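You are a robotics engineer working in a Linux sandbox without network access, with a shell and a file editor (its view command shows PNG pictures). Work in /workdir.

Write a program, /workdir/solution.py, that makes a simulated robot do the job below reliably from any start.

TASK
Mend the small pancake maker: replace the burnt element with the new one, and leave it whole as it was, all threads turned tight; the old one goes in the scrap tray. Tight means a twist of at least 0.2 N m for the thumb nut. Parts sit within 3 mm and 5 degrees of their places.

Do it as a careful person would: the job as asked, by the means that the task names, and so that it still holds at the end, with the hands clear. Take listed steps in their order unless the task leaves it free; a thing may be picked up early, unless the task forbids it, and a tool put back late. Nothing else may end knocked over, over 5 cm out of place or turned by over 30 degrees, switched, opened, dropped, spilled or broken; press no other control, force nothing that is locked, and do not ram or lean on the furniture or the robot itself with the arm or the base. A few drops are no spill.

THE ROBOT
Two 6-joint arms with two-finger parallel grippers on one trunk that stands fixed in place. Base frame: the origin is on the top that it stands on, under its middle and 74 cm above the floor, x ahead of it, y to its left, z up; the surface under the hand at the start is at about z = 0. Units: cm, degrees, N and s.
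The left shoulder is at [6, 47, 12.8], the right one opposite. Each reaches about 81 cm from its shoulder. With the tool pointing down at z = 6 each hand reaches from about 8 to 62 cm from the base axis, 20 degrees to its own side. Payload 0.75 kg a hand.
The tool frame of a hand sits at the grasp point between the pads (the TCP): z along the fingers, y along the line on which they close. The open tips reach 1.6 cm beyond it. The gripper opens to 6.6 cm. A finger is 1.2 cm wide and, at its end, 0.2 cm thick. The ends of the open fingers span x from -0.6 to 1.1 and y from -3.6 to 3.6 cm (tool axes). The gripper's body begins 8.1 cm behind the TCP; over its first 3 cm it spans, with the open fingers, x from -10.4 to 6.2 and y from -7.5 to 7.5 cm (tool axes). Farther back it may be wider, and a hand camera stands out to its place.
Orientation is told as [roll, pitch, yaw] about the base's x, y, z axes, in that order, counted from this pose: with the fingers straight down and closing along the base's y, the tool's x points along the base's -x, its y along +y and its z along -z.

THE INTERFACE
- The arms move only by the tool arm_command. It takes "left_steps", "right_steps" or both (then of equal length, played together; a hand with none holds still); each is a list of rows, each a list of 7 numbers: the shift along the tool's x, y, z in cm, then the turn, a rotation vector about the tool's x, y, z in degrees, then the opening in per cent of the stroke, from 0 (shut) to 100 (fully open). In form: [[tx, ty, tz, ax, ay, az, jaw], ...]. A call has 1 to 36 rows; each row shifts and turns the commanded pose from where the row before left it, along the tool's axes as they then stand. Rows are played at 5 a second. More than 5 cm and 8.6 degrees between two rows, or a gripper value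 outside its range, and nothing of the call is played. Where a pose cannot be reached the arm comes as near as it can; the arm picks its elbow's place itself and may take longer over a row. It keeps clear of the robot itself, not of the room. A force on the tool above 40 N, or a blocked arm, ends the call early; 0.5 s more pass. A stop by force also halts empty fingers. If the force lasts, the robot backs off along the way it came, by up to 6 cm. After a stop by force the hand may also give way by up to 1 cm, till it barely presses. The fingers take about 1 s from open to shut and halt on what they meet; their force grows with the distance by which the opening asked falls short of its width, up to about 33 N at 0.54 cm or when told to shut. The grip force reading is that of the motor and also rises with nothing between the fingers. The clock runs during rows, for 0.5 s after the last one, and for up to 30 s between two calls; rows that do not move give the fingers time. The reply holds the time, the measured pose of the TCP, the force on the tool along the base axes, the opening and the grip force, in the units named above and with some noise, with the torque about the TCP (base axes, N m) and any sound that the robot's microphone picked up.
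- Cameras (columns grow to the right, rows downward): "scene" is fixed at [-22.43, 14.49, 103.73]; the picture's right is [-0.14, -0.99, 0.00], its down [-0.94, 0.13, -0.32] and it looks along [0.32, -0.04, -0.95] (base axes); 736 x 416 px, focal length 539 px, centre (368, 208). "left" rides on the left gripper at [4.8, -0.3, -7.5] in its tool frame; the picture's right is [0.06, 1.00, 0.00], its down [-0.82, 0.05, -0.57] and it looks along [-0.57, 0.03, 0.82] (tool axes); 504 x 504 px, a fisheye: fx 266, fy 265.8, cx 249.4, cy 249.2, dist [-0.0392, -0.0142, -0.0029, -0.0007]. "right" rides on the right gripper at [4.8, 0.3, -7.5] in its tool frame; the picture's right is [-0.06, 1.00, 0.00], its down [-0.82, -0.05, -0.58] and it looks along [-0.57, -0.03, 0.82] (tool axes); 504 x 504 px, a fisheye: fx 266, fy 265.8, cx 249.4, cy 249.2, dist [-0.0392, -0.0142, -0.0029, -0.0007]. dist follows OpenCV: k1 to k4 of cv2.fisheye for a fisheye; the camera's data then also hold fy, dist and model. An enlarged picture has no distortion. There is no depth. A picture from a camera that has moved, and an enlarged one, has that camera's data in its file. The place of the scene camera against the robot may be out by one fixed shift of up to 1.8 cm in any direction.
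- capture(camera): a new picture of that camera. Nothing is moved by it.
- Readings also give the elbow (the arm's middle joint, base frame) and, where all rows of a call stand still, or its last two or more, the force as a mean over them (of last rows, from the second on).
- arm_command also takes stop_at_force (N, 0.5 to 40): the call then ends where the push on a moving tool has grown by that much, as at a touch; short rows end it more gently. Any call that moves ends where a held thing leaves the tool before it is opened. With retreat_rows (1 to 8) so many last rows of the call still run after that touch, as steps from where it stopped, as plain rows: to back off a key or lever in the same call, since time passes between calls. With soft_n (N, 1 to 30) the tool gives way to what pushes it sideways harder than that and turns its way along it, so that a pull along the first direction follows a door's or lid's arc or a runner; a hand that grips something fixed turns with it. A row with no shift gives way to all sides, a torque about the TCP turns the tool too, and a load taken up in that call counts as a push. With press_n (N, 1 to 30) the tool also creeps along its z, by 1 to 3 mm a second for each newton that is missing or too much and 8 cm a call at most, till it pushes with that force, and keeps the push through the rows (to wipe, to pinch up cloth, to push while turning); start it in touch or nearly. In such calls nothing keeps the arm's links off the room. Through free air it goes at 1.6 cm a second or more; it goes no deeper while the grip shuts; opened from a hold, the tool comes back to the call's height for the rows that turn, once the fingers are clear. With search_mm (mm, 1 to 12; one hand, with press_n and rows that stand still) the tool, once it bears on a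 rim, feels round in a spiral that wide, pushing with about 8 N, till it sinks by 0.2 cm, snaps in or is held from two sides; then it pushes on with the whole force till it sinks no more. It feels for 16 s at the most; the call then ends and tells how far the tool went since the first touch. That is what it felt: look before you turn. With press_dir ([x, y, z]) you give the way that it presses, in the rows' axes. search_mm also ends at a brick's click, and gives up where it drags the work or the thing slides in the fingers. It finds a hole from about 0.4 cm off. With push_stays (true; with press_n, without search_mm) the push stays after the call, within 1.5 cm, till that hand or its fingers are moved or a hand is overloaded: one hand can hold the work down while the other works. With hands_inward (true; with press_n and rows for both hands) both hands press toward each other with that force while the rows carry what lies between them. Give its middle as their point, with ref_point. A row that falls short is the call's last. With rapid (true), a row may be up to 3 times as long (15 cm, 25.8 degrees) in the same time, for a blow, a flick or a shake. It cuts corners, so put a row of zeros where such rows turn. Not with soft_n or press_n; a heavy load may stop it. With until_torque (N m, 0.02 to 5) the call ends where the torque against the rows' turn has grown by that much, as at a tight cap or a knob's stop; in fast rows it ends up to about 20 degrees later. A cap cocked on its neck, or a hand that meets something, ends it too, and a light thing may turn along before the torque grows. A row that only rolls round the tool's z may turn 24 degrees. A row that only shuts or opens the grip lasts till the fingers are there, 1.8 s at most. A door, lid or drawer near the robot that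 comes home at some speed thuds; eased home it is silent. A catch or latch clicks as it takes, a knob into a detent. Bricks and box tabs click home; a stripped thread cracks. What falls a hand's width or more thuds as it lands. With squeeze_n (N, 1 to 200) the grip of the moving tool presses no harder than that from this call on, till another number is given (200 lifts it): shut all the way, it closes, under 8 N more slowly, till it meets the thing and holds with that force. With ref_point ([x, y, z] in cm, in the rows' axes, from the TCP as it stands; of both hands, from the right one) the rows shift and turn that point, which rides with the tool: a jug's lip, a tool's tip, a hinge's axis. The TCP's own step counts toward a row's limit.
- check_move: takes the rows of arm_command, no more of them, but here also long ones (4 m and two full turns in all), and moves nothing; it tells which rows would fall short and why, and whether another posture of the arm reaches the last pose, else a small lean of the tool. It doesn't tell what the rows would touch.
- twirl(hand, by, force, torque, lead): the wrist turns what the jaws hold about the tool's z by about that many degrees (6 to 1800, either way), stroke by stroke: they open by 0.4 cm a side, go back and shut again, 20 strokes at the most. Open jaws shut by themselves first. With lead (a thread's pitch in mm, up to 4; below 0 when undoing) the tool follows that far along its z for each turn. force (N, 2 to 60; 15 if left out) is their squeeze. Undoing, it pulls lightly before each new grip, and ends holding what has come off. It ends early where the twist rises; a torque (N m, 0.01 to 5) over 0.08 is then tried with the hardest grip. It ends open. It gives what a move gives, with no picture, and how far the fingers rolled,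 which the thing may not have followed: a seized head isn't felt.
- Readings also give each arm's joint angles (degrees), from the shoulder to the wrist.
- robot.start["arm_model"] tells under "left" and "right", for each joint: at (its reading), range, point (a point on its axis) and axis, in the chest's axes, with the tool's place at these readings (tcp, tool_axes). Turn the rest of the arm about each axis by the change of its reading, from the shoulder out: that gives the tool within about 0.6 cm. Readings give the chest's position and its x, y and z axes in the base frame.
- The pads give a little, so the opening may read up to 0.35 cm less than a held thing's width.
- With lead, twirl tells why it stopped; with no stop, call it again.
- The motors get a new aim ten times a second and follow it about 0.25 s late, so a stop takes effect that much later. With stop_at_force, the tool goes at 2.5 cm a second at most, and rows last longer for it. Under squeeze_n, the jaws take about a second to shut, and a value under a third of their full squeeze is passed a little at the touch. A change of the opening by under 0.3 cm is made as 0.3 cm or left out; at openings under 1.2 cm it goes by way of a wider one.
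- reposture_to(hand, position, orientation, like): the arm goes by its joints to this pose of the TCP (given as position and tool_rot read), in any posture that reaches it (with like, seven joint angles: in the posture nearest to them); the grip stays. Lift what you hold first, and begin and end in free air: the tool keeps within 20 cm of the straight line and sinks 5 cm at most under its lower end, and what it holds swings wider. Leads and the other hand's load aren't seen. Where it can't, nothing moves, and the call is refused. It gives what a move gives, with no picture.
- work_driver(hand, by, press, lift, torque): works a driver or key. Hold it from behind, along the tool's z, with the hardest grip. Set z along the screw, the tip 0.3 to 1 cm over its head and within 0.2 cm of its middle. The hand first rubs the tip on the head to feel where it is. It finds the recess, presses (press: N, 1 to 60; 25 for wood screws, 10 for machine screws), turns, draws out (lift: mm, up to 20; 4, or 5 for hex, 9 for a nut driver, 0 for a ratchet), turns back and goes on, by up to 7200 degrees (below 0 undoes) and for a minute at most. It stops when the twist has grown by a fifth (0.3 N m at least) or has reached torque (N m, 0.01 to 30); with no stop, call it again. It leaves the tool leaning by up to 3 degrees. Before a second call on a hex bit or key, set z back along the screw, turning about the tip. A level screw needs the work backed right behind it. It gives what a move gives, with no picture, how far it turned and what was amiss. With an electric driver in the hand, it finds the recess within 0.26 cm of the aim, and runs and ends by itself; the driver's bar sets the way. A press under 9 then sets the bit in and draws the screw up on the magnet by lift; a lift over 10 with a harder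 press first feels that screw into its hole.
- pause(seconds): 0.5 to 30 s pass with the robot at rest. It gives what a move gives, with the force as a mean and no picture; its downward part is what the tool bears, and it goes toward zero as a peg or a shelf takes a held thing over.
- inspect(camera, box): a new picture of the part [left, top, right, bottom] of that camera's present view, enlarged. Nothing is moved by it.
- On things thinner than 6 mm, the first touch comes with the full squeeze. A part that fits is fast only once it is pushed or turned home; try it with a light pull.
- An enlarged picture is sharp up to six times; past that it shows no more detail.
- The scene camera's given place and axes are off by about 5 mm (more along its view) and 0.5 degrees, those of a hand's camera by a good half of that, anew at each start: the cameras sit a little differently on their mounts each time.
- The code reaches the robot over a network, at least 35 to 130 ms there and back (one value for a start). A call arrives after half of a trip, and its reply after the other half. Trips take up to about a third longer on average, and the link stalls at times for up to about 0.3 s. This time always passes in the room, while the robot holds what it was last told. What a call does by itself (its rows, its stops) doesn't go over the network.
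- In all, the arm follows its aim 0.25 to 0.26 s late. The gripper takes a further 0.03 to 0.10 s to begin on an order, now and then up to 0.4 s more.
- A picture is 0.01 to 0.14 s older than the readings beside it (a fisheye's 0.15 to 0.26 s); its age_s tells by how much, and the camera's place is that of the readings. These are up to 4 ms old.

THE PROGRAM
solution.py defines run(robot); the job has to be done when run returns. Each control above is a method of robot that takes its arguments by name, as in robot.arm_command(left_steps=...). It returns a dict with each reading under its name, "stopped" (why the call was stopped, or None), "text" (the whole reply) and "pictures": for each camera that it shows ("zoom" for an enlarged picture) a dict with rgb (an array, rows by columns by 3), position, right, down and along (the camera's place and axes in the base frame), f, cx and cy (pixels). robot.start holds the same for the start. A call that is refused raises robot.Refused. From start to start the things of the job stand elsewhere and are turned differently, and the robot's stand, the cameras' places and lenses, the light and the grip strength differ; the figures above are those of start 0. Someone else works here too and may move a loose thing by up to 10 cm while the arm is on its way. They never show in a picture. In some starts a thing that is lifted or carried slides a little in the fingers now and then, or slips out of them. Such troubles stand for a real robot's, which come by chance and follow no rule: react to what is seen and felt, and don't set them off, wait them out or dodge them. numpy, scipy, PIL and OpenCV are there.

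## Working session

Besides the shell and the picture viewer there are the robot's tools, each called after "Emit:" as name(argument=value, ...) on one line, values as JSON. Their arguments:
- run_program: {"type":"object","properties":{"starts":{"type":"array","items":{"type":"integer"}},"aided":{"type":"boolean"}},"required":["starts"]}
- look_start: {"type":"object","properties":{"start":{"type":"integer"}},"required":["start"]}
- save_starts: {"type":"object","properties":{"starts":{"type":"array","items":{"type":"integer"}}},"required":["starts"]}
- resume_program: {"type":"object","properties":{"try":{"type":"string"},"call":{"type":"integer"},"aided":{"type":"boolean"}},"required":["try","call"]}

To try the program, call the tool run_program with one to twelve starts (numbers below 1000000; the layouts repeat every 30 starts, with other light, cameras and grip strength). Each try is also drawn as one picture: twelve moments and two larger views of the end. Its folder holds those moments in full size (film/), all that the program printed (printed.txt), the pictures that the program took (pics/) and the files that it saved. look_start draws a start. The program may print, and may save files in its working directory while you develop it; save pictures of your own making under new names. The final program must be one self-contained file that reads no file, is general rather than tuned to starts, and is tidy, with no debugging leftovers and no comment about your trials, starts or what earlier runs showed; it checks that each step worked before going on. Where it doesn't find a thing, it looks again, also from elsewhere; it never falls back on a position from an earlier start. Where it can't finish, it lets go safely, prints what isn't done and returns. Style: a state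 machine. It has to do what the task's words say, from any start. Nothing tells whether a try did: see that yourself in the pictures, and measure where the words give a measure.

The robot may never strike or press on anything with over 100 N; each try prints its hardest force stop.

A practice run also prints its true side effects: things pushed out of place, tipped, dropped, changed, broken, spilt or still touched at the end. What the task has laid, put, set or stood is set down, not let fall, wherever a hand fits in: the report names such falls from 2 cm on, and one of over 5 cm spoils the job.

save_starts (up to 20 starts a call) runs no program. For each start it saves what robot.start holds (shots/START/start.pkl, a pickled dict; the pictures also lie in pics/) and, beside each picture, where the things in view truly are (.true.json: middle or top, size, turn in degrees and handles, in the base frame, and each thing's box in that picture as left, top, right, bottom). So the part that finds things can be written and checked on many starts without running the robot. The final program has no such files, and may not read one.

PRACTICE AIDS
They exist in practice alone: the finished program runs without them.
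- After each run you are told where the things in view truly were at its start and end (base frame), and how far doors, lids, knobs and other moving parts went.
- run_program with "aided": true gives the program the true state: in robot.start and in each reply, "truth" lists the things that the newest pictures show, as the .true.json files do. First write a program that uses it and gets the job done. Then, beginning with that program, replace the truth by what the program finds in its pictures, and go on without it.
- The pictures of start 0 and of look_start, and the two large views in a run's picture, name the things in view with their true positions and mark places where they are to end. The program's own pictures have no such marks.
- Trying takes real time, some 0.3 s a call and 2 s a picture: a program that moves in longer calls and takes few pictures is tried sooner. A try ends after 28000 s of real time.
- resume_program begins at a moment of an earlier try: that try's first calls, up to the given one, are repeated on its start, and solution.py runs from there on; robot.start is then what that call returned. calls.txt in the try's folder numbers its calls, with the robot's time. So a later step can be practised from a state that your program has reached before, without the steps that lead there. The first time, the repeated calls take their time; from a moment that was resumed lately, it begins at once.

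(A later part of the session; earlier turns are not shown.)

View /workdir/pics/m.png

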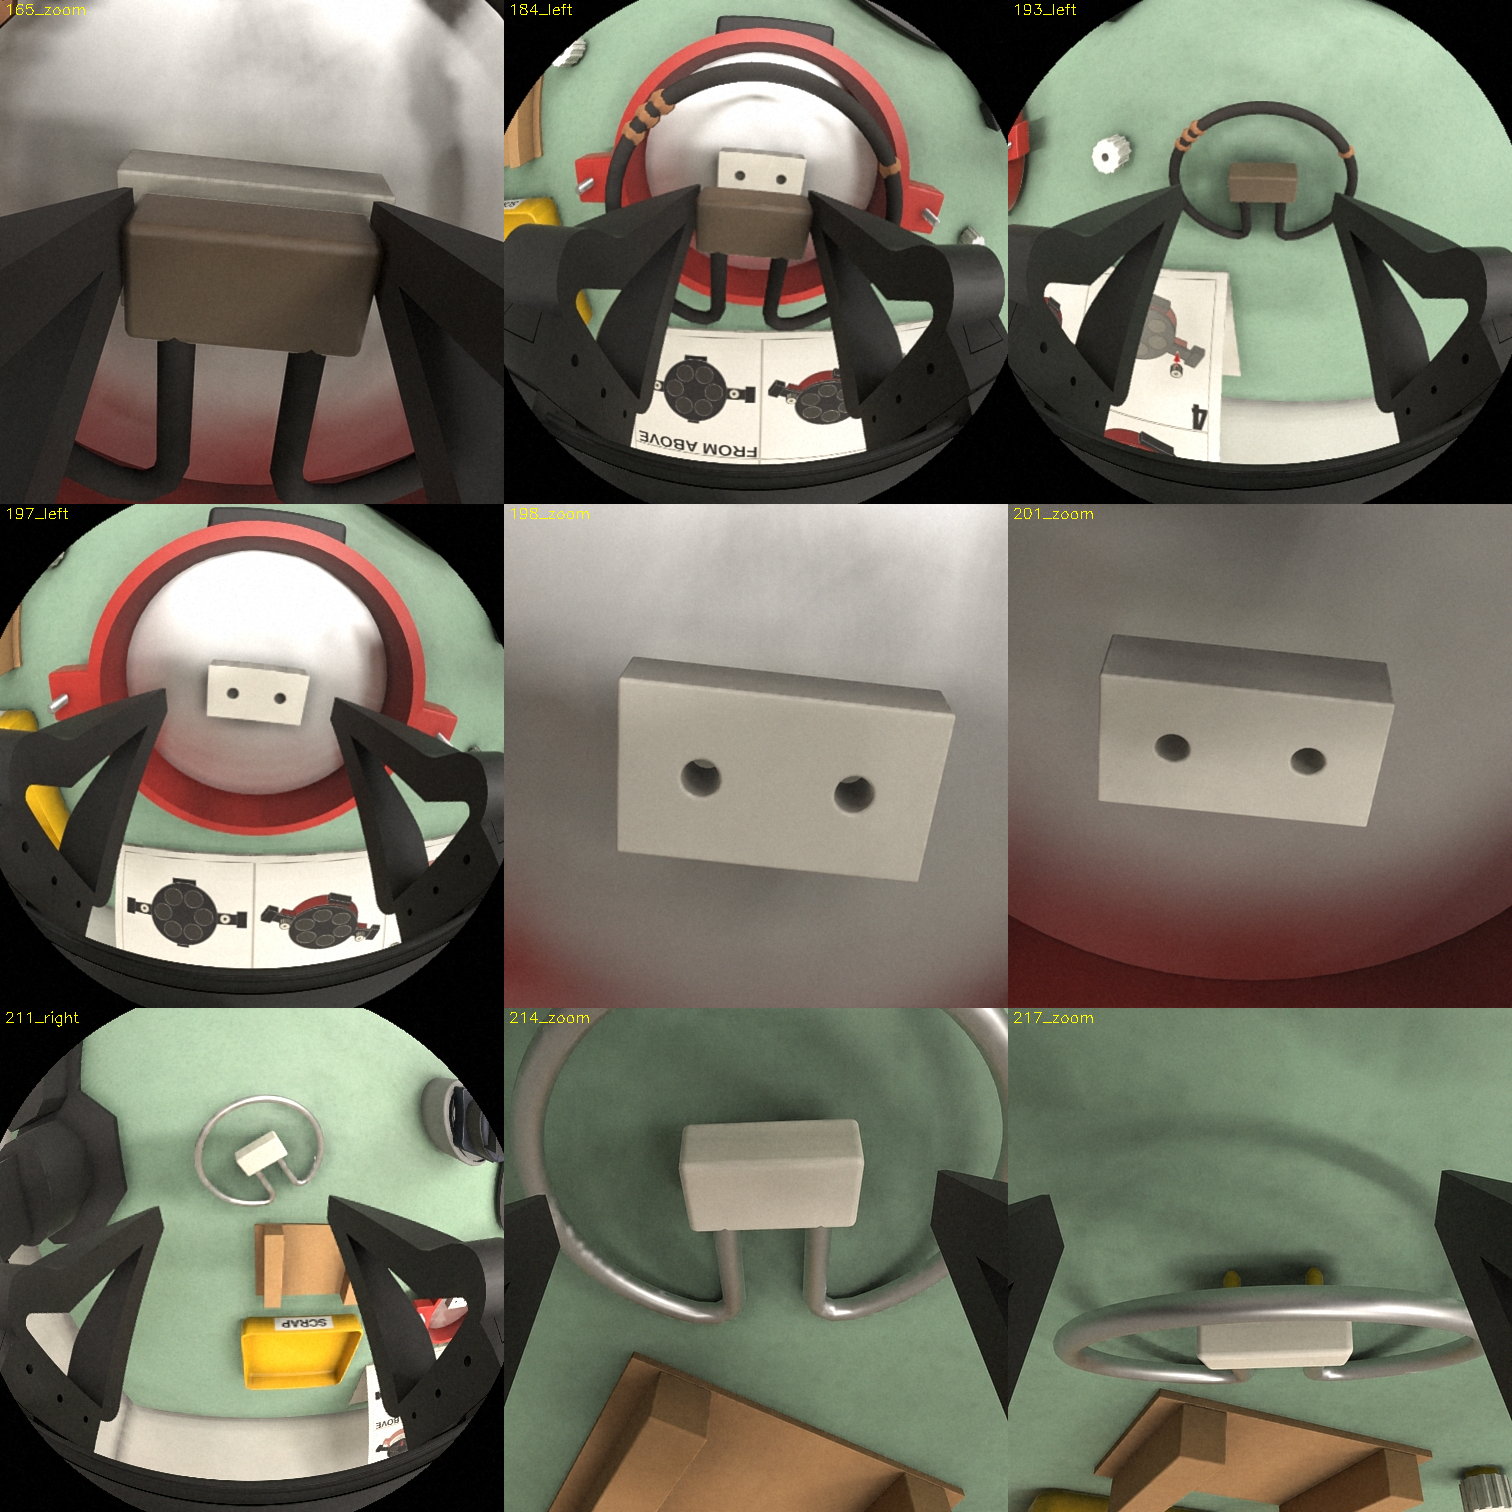

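```bash
cd /workdir; ls; ls dev runs; cat dev/kin.py; cat dev/lib1.py; cat dev/ex.py; cat solution.py
```

```text
dev
mont.py
pics
runs
shots
solution.py
start0
survey.py
dev:
__pycache__
a1.py
ex.py
kin.py
lib0.py
lib1.py
top.py

runs:
002_start1
004_start6
005_start6
006_start18
007_start18
008_start18
009_start18
010_start18
011_start18
012_start18
013_start18
import numpy as np
from scipy.spatial.transform import Rotation as Rot
IDX=[0,1,3,4,5,6]
class Kin:
    def __init__(s,m,chest=(0,0,12.8)):
        s.at=np.array(m['at'])[IDX]; s.pt=np.array(m['point'])[IDX]+chest; ax=np.array(m['axis'])[IDX]; s.ax=ax/np.linalg.norm(ax,axis=1)[:,None]
        s.tcp=np.array(m['tcp'])+chest; u,_,v=np.linalg.svd(np.array(m['tool_axes']).T); s.R=u@v
        s.rng=np.array(m['range'])[IDX]
    def fk(s,q,jac=False):
        R=np.eye(3);t=np.zeros(3);A=[];P=[]
        Rs=Rot.from_rotvec(s.ax*np.radians(q-s.at)[:,None]).as_matrix()
        for i in range(6):
            A.append(R@s.ax[i]);P.append(R@s.pt[i]+t)
            t=t+R@(s.pt[i]-Rs[i]@s.pt[i]);R=R@Rs[i]
        p=R@s.tcp+t
        if not jac: return p,R@s.R
        A=np.array(A);P=np.array(P)
        return p,R@s.R,np.vstack([np.cross(A,p-P).T,A.T])
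    def ik(s,p,R,q):
        q=np.array(q,float)
        for i in range(40):
            p1,R1,J=s.fk(q,True)
            e=np.r_[p-p1,Rot.from_matrix(R@R1.T).as_rotvec()]
            if np.abs(e).max()<1e-5:break
            dq=np.degrees(np.linalg.solve(J,e)); q+=dq*min(1,20/np.abs(dq).max())
        return q
import numpy as np, pickle, math, os
from scipy.spatial.transform import Rotation as Rot
from kin import *
np.set_printoptions(precision=2,suppress=True,linewidth=200)
R0=np.diag([-1.,1,-1])
def rpy(a): return Rot.from_euler('xyz',a,degrees=True).as_matrix()@R0
def to_rpy(R): return Rot.from_matrix(R@R0).as_euler('xyz',degrees=True)
PLAY=np.array([.15,.66,.45,.15,.18,.25])
H=('left','right')
class Dev:
    def __init__(s,robot,start=None):
        s.r=robot; s.last=robot.start; s.n=0; s.log=[]
        if 'arm_model' in robot.start: pickle.dump(robot.start,open('start.pkl','wb')); m=robot.start['arm_model']
        else: m=pickle.load(open('/workdir/shots/0/start.pkl','rb'))['arm_model']
        if 'left_position' not in s.last: s.last=robot.pause(seconds=0.5)
        s.K={h:Kin(m[h]) for h in H}
        s.play={h:np.zeros(6) for h in H}
        s.jaw={h:(100 if s.last[h+'_grip_force']<3 and s.last[h+'_opening']>6.4 else s.last[h+'_opening']/6.6*100 if s.last[h+'_grip_force']<3 else 0) for h in H}
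    def pose(s,h): return np.array(s.last[h+'_position'],float),rpy(s.last[h+'_tool_rot'])
    def q(s,h): return s.K[h].ik(*s.pose(h),np.array(s.last[h+'_joint angles'])[IDX])
    def call(s,name,show=None,**k):
        r=getattr(s.r,name)(**k); s.n+=1
        if 'left_position' in r: s.last=r
        s.log.append((s.n,name,k,r,dict(s.last,pictures=None)))
        extra=[l for l in r['text'].split('\n') if not l.startswith(('left_','right_','chest','t:','left joints','right joints'))]
        for h in (show or []):
            print(f"#{s.n} {name[:5]} t={r.get('t')} {h[0]} p{r[h+'_position']} r{r[h+'_tool_rot']} F{r[h+'_ft_force']} M{r[h+'_moment']} op{r[h+'_opening']} g{r[h+'_grip_force']}", r['stopped'] or '',extra or '')
        return r
    def rows(s,a,b,jaw,n):
        (p0,Ra),(p,R)=a,b; rv=Rot.from_matrix(Ra.T@R).as_rotvec(); out=[]
        for i in range(n):
            Ri=Ra@Rot.from_rotvec(rv*i/n).as_matrix()
            out.append([*map(float,Ri.T@(p-p0)/n),*map(float,np.degrees(rv)/n),float(jaw)])
        return out
    def go(s,h,p=None,R=None,jaw=None,**k): return s.go2({h:(p,R,jaw)},**k)
    def go2(s,T,step=3.,hold=0,comp=True,show=True,**k):
        P={};n=1
        for h,(p,R,j) in T.items():
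            pm,Rm=s.pose(h); q=s.q(h)
            p=pm if p is None else np.array(p,float); R=Rm if R is None else (rpy(R) if np.ndim(R)==1 else R)
            if j is not None: s.jaw[h]=j
            qt=q
            rv=Rot.from_matrix(Rm.T@R).as_rotvec()
            for u in (.25,.5,.75,1): qt=s.K[h].ik(pm+(p-pm)*u,Rm@Rot.from_rotvec(rv*u).as_matrix(),qt)
            dq=qt-q
            new=np.where(np.abs(dq)>0.04,np.sign(dq)*PLAY,s.play[h]) if comp else s.play[h]
            a=s.K[h].fk(q+s.play[h]); b=s.K[h].fk(qt+new)
            n=max(n,math.ceil(np.linalg.norm(b[0]-a[0])/step),math.ceil(np.degrees(Rot.from_matrix(a[1].T@b[1]).magnitude())/8))
            P[h]=(a,b,q,qt+new)
        args={h+'_steps':s.rows(a,b,s.jaw[h],n)+[[0,0,0,0,0,0,float(s.jaw[h])]]*hold for h,(a,b,_,_) in P.items()}
        r=s.call('arm_command',show=list(T) if show else None,**args,**k)
        for h,(a,b,q,qc) in P.items():
            q1=s.q(h)
            s.play[h]=np.where(np.abs(q1-q)>.25,np.sign(q1-q)*PLAY,np.clip(qc-q1,-PLAY,PLAY))
            if r['stopped']: s.play[h]=np.zeros(6)
        return r
    def fine(s,h,p,R,jaw=None,tol=.07,n=4,**k):
        R=rpy(R) if np.ndim(R)==1 else R
        for i in range(n):
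            r=s.go(h,p,R,jaw,**k); pm,Rm=s.pose(h)
            if np.linalg.norm(pm-p)<tol and np.degrees(Rot.from_matrix(Rm.T@R).magnitude())<.5: break
        return r
    def raw(s,h,rows,**k):
        s.jaw[h]=rows[-1][6]
        return s.call('arm_command',show=[h],**{h+'_steps':[list(map(float,r)) for r in rows]},**k)
    def grip(s,h,j,n=1,**k): return s.raw(h,[[0,0,0,0,0,0,j]]*n,**k)
    def pic(s,c): return s.call('capture',camera=c)['pictures'][c]
    def zoom(s,c,box): return s.call('inspect',camera=c,box=[int(b) for b in box])['pictures']['zoom']
    def save(s): pickle.dump(s.log,open('log.pkl','wb'))
    def tr(s,r,*names):
        for t in r.get('truth',[]):
            if 'centre' in t and any(n in t['name'] for n in names): print('   truth',t['name'],t['centre'],t['yaw'],t['tilt'],t['size'])
from lib1 import *
def both(d,rows,**k):
    for h in H: d.jaw[h]=rows[-1][6]
    return d.call('arm_command',show=H if k.pop('show',0) else None,left_steps=rows,right_steps=rows,**k)
def truth(d,*n):
    r=d.call('capture',camera='scene'); d.tr(r,*n); return {t['name']:t for t in r['truth'] if 'centre' in t}
def ray(a): a=np.radians(a); return np.array([np.cos(a),np.sin(a),0])
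import sys; sys.path.insert(0,'/workdir/dev')
from ex import *
def run(robot):
    d=Dev(robot)
    try:
        h='left'
        C=np.array([26.4,10.5,0]); R=[0,0,-1]
        d.fine(h,C+[0,0,7],R,jaw=90,n=2)
        d.fine(h,C+[0,0,4.5],R,n=2); d.pic(h)
        d.grip(h,0,squeeze_n=200); d.pic(h); d.zoom(h,[150,120,350,320]); truth(d,'burnt','maker')
        for i in range(8):
            d.raw(h,[[0,0,-.25,0,0,0,0]]*2+[[0,0,0,0,0,0,0]]*2); truth(d,'burnt','maker')
        d.go(h,C+[0,0,9],R); d.pic(h)
        d.go(h,[16,-3+20,9],R); 
        d.go(h,[37,3,9],R,step=1.5) if 0 else 0
        d.go(h,[29,31,12],[0,0,0]); d.go(h,[30,42,5],[0,0,0])
        d.go(h,[30,42,1],[0,0,0],step=.3,stop_at_force=6); truth(d,'burnt')
        d.grip(h,90); d.go(h,[30,42,10],[0,0,0]); truth(d,'burnt'); d.pic(h)
        for p,r in [([0,0,18],[0,0,0]),([0,0,7],[0,0,0]),([-5,0,7],[0,0,0]),([0,4,7],[0,0,-90]),([0,0,7],[0,0,-90])]:
            d.go(h,C+p,r,jaw=100,hold=1); d.pic(h)
            if p[2]<12: d.zoom(h,[180,120,320,260] if p[:2]==[0,0] else [180,200,320,340])
        d.go(h,[24,30,20],[0,0,0])
        h='right'; E=np.array([6.7,-22.5,0])
        for p,r in [([0,0,18],[0,0,0]),([0,0,8],[0,0,31]),([-6,-3,5],[0,-20,31]),([3,-6,7],[0,0,100]),([8,0,5],[0,20,179])]:
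            d.go(h,E+p,r,jaw=100,hold=1); d.pic(h)
            if p[2]<12: d.zoom(h,[150,130,350,330])
    finally: d.save()
```

View /workdir/start0/pics/000_scene.png

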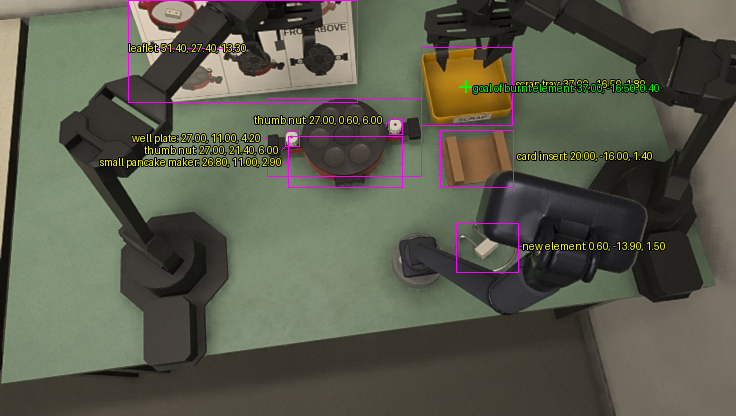

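```bash
cd /workdir; for r in 006 007 008 009 010 011 012 013; do echo $r: $(ls runs/${r}_start18/pics/*.png | xargs -n1 basename | tr '\n' ' '); done; cat survey.py; python3 survey.py | head -40; cat mont.py
```

```text
006: 000_left.png 000_right.png 000_scene.png 003_left.png 006_left.png 008_left.png 010_left.png 013_left.png 015_left.png 017_left.png 020_left.png 022_left.png 024_left.png 027_left.png 030_left.png 032_left.png 035_left.png 037_left.png 157_left.png 160_left.png 162_left.png
007: 000_left.png 000_right.png 000_scene.png 003_left.png 009_left.png 010_zoom.png 012_left.png 013_zoom.png 016_scene.png 017_left.png 020_scene.png 021_left.png 024_scene.png 025_left.png 028_scene.png 029_left.png
008: 000_left.png 000_right.png 000_scene.png 013_scene.png 041_scene.png 047_scene.png 051_left.png 053_left.png 054_zoom.png 055_scene.png 060_scene.png 063_left.png 064_scene.png 078_scene.png 104_scene.png 110_scene.png 113_right.png 115_right.png 116_zoom.png 117_scene.png 121_scene.png 124_right.png 125_scene.png 129_left.png 132_left.png 134_left.png 137_scene.png 139_scene.png 141_scene.png 143_scene.png 144_left.png
009: 000_left.png 000_right.png 000_scene.png 013_scene.png 051_scene.png 056_scene.png 063_left.png 069_right.png 073_left.png 074_zoom.png 075_scene.png 078_left.png 082_left.png 084_left.png 086_scene.png 088_scene.png 090_scene.png 092_scene.png 093_left.png
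010: 058_scene.png 061_scene.png 063_scene.png 070_left.png 076_right.png 080_left.png 081_zoom.png 082_scene.png 085_left.png 088_left.png 091_left.png 093_scene.png 095_scene.png 097_scene.png 099_scene.png 100_left.png
011: 082_scene.png 085_left.png 087_left.png 089_left.png 092_scene.png 094_scene.png 096_scene.png 097_left.png 099_scene.png
012: 105_scene.png 107_scene.png 108_left.png 110_scene.png 112_scene.png 114_scene.png 116_left.png 117_scene.png 119_left.png 121_left.png 123_left.png 124_zoom.png 126_left.png 127_zoom.png 130_left.png 131_zoom.png 133_left.png 134_zoom.png 136_left.png 137_zoom.png 140_left.png 141_zoom.png 143_left.png 144_zoom.png 146_left.png 147_zoom.png 150_left.png 151_zoom.png
013: 162_left.png 164_left.png 165_zoom.png 166_scene.png 168_scene.png 170_scene.png 172_scene.png 174_scene.png 176_scene.png 178_scene.png 180_scene.png 182_scene.png 184_left.png 189_scene.png 192_scene.png 193_left.png 195_left.png 197_left.png 198_zoom.png 200_left.png 201_zoom.png 203_left.png 204_zoom.png 207_left.png 208_zoom.png 211_right.png 213_right.png 214_zoom.png 216_right.png 217_zoom.png 219_right.png 220_zoom.png 223_right.png 224_zoom.png
import json,pickle,numpy as np,cv2
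for s in range(30):
    T={}
    for c in ['scene','left','right']:
        for t in json.load(open(f'shots/{s}/pics/000_{c}.true.json'))['things']:
            if 'centre' in t: T[(t['name'],tuple(t['centre']))]=t
    d=pickle.load(open(f'shots/{s}/start.pkl','rb'))
    print(s,'cam',d['pictures']['scene']['position'],d['pictures']['scene']['f'],'L',d['left_position'],'R',d['right_position'], d['arm_model']['left']['point'][1],d['chest position'])
    for k,t in sorted(T.items()):
        print('    ',t['name'],t['centre'],t['size'],t['yaw'],t['tilt'])
for g in range(5):
    ims=[pickle.load(open(f'shots/{s}/start.pkl','rb'))['pictures']['scene']['rgb'] for s in range(g*6,g*6+6)]
    im=np.vstack([np.hstack(ims[i*2:i*2+2]) for i in range(3)])
    cv2.imwrite(f'pics/scenes{g}.png',im[:,:,::-1])
0 cam [-22.43  14.49 103.73] 539.3 L [36.56, 20.12, 22.27] R [27.09, -9.96, 27.08] [6.0, 47.0, 0.0] [-0.01, 0.01, 12.81]
     card insert [20.0, -16.0, 1.4] [14.0, 10.0, 2.7] -90.0 0
     leaflet [51.4, 27.4, 13.3] [42.0, 19.3, 26.5] -91.0 0
     new element [0.6, -13.9, 1.5] [12.2, 11.7, 2.9] -58.0 22
     scrap tray [37.0, -16.5, 1.8] [17.0, 16.0, 3.5] -90.0 0
     small pancake maker [26.8, 11.0, 2.9] [23.4, 18.8, 5.8] -90.0 0
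     thumb nut [27.0, 0.6, 6.0] [2.6, 2.6, 2.2] -90.0 0
     thumb nut [27.0, 21.4, 6.0] [2.6, 2.6, 2.2] -90.0 0
     well plate [27.0, 11.0, 4.2] [31.2, 17.2, 1.8] -90.0 0
1 cam [-35.25  38.8   67.84] 571.5 L [32.09, 14.64, 26.52] R [33.46, -11.06, 22.15] [6.0, 47.0, 0.0] [0.02, -0.02, 12.81]
     card insert [13.7, -8.8, 1.4] [14.0, 10.0, 2.7] -107.0 0
     leaflet [59.4, 13.5, 13.3] [42.0, 19.3, 26.5] -82.0 0
     new element [13.5, -8.8, 2.1] [12.2, 11.7, 2.9] -107.0 0
     scrap tray [42.0, -21.5, 1.8] [17.0, 16.0, 3.5] -90.0 0
     small pancake maker [31.8, 6.0, 2.9] [23.4, 18.8, 5.8] -90.0 0
     thumb nut [32.0, -4.4, 6.0] [2.6, 2.6, 2.2] -90.0 0
     thumb nut [32.0, 16.4, 6.0] [2.6, 2.6, 2.2] -90.0 0
     well plate [32.0, 6.0, 4.2] [31.2, 17.2, 1.8] -90.0 0
2 cam [-21.57 -47.7   82.27] 473.1 L [32.77, 12.99, 22.21] R [31.33, -16.23, 22.32] [6.0, 47.0, 0.0] [0.0, -0.01, 12.79]
     card insert [12.6, -17.8, 1.4] [14.0, 10.0, 2.7] -96.0 0
     leaflet [53.8, 17.6, 13.3] [42.0, 19.3, 26.5] -92.0 0
     new element [4.3, -21.6, 1.5] [12.2, 11.7, 2.9] 81.0 22
     scrap tray [42.0, -21.5, 1.8] [17.0, 16.0, 3.5] -90.0 0
     small pancake maker [31.8, 6.0, 2.9] [23.4, 18.8, 5.8] -90.0 0
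     thumb nut [32.0, -4.4, 6.0] [2.6, 2.6, 2.2] -90.0 0
     thumb nut [32.0, 16.4, 6.0] [2.6, 2.6, 2.2] -90.0 0
     well plate [32.0, 6.0, 4.2] [31.2, 17.2, 1.8] -90.0 0
3 cam [ -7.6   -6.06 107.  ] 448.7 L [28.76, 1.93, 22.06] R [32.54, -26.22, 26.96] [6.0, 47.0, 0.0] [-0.0, 0.0, 12.8]
     card insert [13.1, -19.1, 1.4] [14.0, 10.0, 2.7] -61.0 0
     leaflet [58.5, 12.5, 13.3] [42.0, 19.3, 26.5] -100.0 0
     new element [11.1, -28.5, 1.5] [12.2, 11.7, 2.9] 171.0 22
     scrap tray [42.0, -31.5, 1.8] [17.0, 16.0, 3.5] -90.0 0
     small pancake maker [31.8, -4.0, 2.9] [23.4, 18.8, 5.8] -90.0 0
     thumb nut [32.0, -14.4, 6.0] [2.6, 2.6, 2.2] -90.0 0
     thumb nut [32.0, 6.4, 6.0] [2.6, 2.6, 2.2] -90.0 0
     well plate [32.0, -4.0, 4.2] [31.2, 17.2, 1.8] -90.0 0
4 cam [ -4.39   4.48 107.02] 438.2 L [34.01, 9.01, 22.12] R [26.91, -10.34, 27.42] [6.0, 47.0, 0.0] [0.01, 0.01, 12.8]
     card insert [25.0, -21.0, 1.4] [14.0, 10.0, 2.7] -90.0 0
     leaflet [61.5, 16.7, 13.3] [42.0, 19.3, 26.5] -90.0 0
     new element [7.6, -18.4, 1.5] [12.2, 11.7, 2.9] 153.0 22
import sys,cv2,numpy as np
def mont(files,out,cols=2,scale=1.0,label=True):
    ims=[]
    for f in files:
        im=cv2.imread(f) if isinstance(f,str) else f
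        if scale!=1: im=cv2.resize(im,None,fx=scale,fy=scale,interpolation=cv2.INTER_AREA if scale<1 else cv2.INTER_CUBIC)
        if label and isinstance(f,str): cv2.putText(im,f.split('/')[-1][:-4],(4,14),0,0.5,(0,255,255),1)
        ims.append(im)
    h=max(i.shape[0] for i in ims); w=max(i.shape[1] for i in ims)
    rows=(len(ims)+cols-1)//cols
    M=np.zeros((rows*h,cols*w,3),np.uint8)
    for k,i in enumerate(ims):
        M[k//cols*h:k//cols*h+i.shape[0],k%cols*w:k%cols*w+i.shape[1]]=i
    cv2.imwrite(out,M)
if __name__=='__main__':
    import os; os.path.exists(sys.argv[1]) and os.remove(sys.argv[1])
    mont([f for f in sys.argv[4:] if os.path.exists(f)],sys.argv[1],int(sys.argv[2]),float(sys.argv[3]))Traceback (most recent call last):
  File "/workdir/survey.py", line 8, in <module>
    print(s,'cam',d['pictures']['scene']['position'],d['pictures']['scene']['f'],'L',d['left_position'],'R',d['right_position'], d['arm_model']['left']['point'][1],d['chest position'])
    ~~~~~^^^^^^^^^^^^^^^^^^^^^^^^^^^^^^^^^^^^^^^^^^^^^^^^^^^^^^^^^^^^^^^^^^^^^^^^^^^^^^^^^^^^^^^^^^^^^^^^^^^^^^^^^^^^^^^^^^^^^^^^^^^^^^^^^^^^^^^^^^^^^^^^^^^^^^^^^^^^^^^^^^^^^^^^^^^^^^^
BrokenPipeError: [Errno 32] Broken pipe
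```

```bash
cd /workdir; python3 mont.py pics/m.png 4 0.75 $(ls runs/006_start18/pics/*left.png | head -16)
```

```text
(no output)
```

View /workdir/pics/m.png

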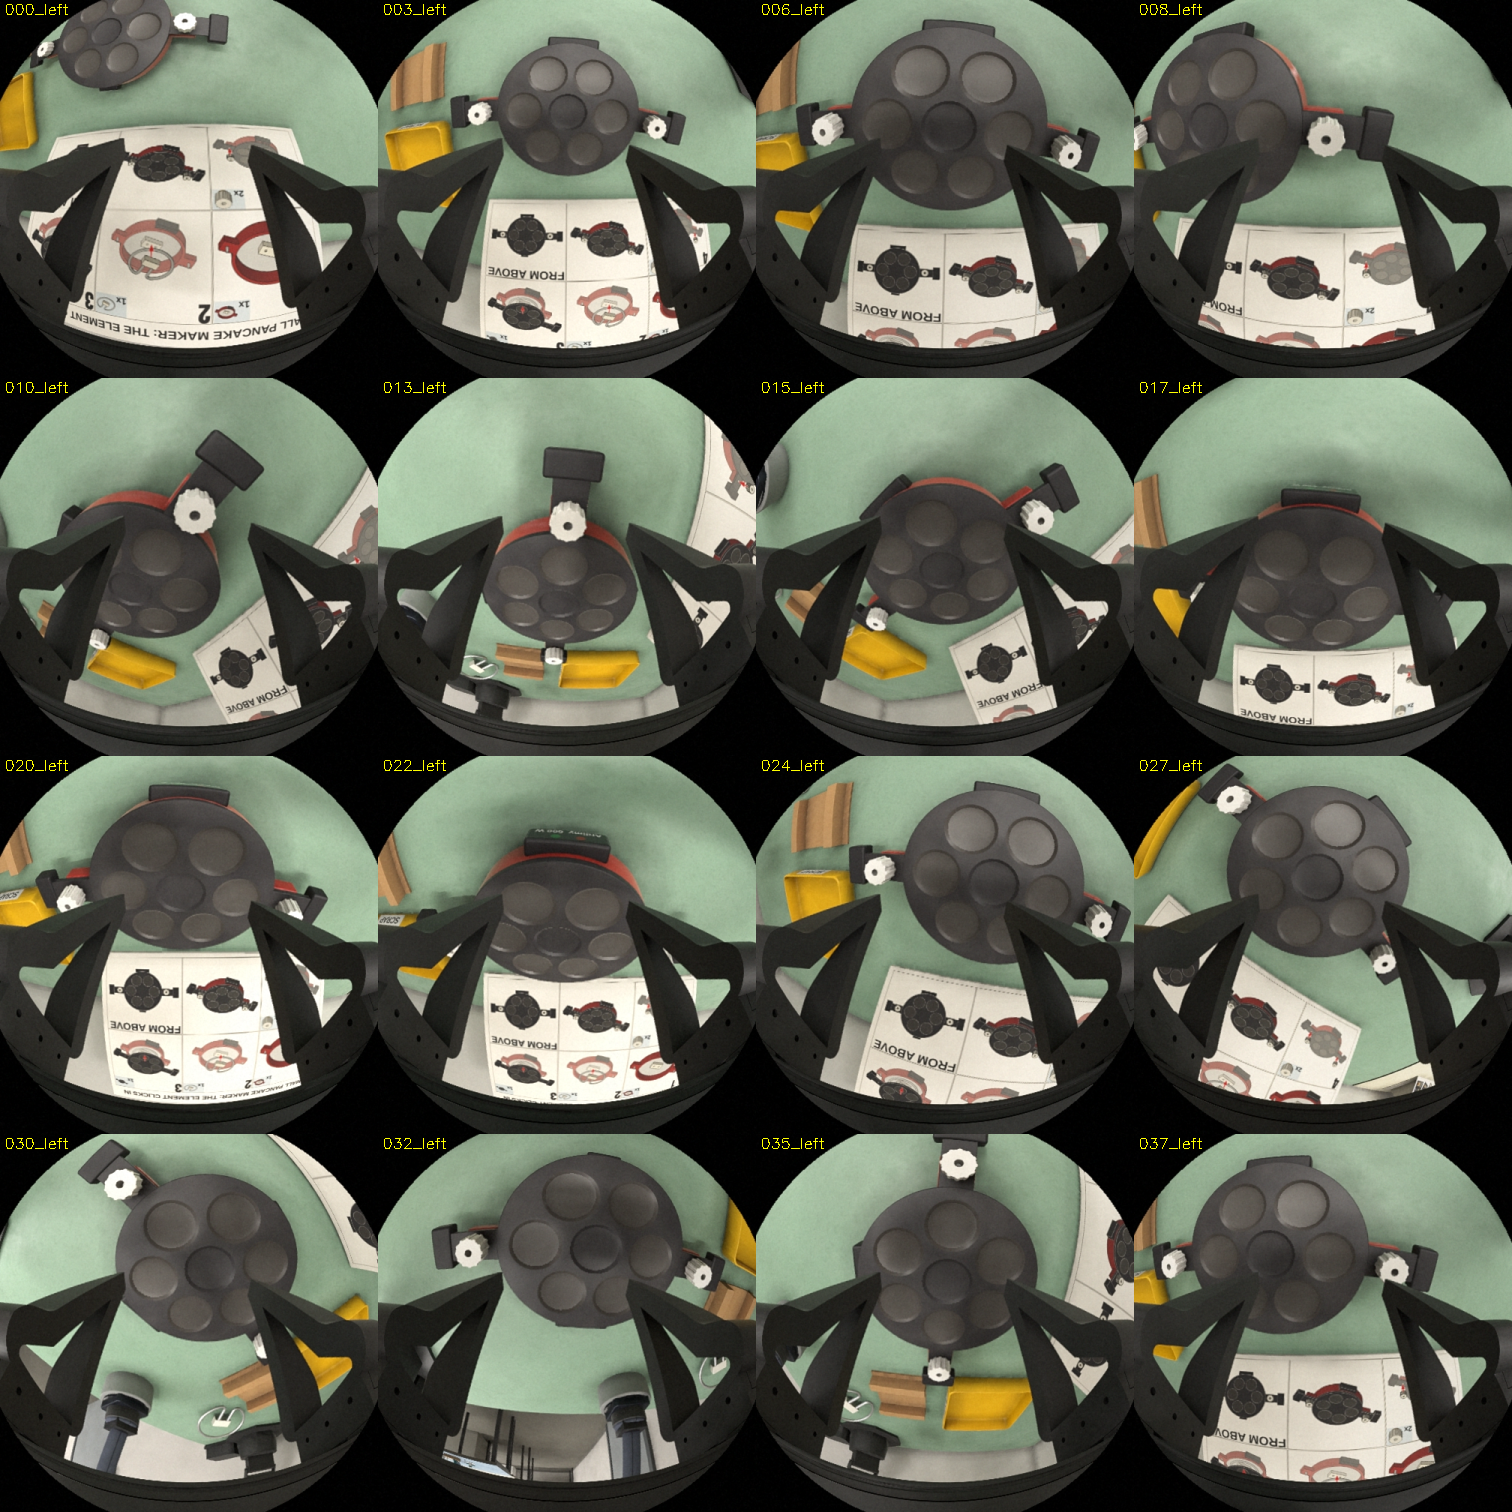

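```bash
cd /workdir; R=runs/013_start18/pics; python3 mont.py pics/m.png 4 0.75 runs/012_start18/pics/126_left.png $R/162_left.png $R/164_left.png $R/184_left.png $R/195_left.png $R/197_left.png $R/200_left.png $R/203_left.png $R/211_right.png $R/213_right.png $R/216_right.png $R/219_right.png;  python3 mont.py pics/m2.png 3 0.7 $R/165_zoom.png $R/198_zoom.png $R/204_zoom.png $R/214_zoom.png $R/217_zoom.png $R/220_zoom.png $R/224_zoom.png runs/012_start18/pics/127_zoom.png  runs/010_start18/pics/081_zoom.png; python3 -c "
import cv2;print(cv2.imread('$R/165_zoom.png').shape)"
```

```text
(504, 504, 3)
```

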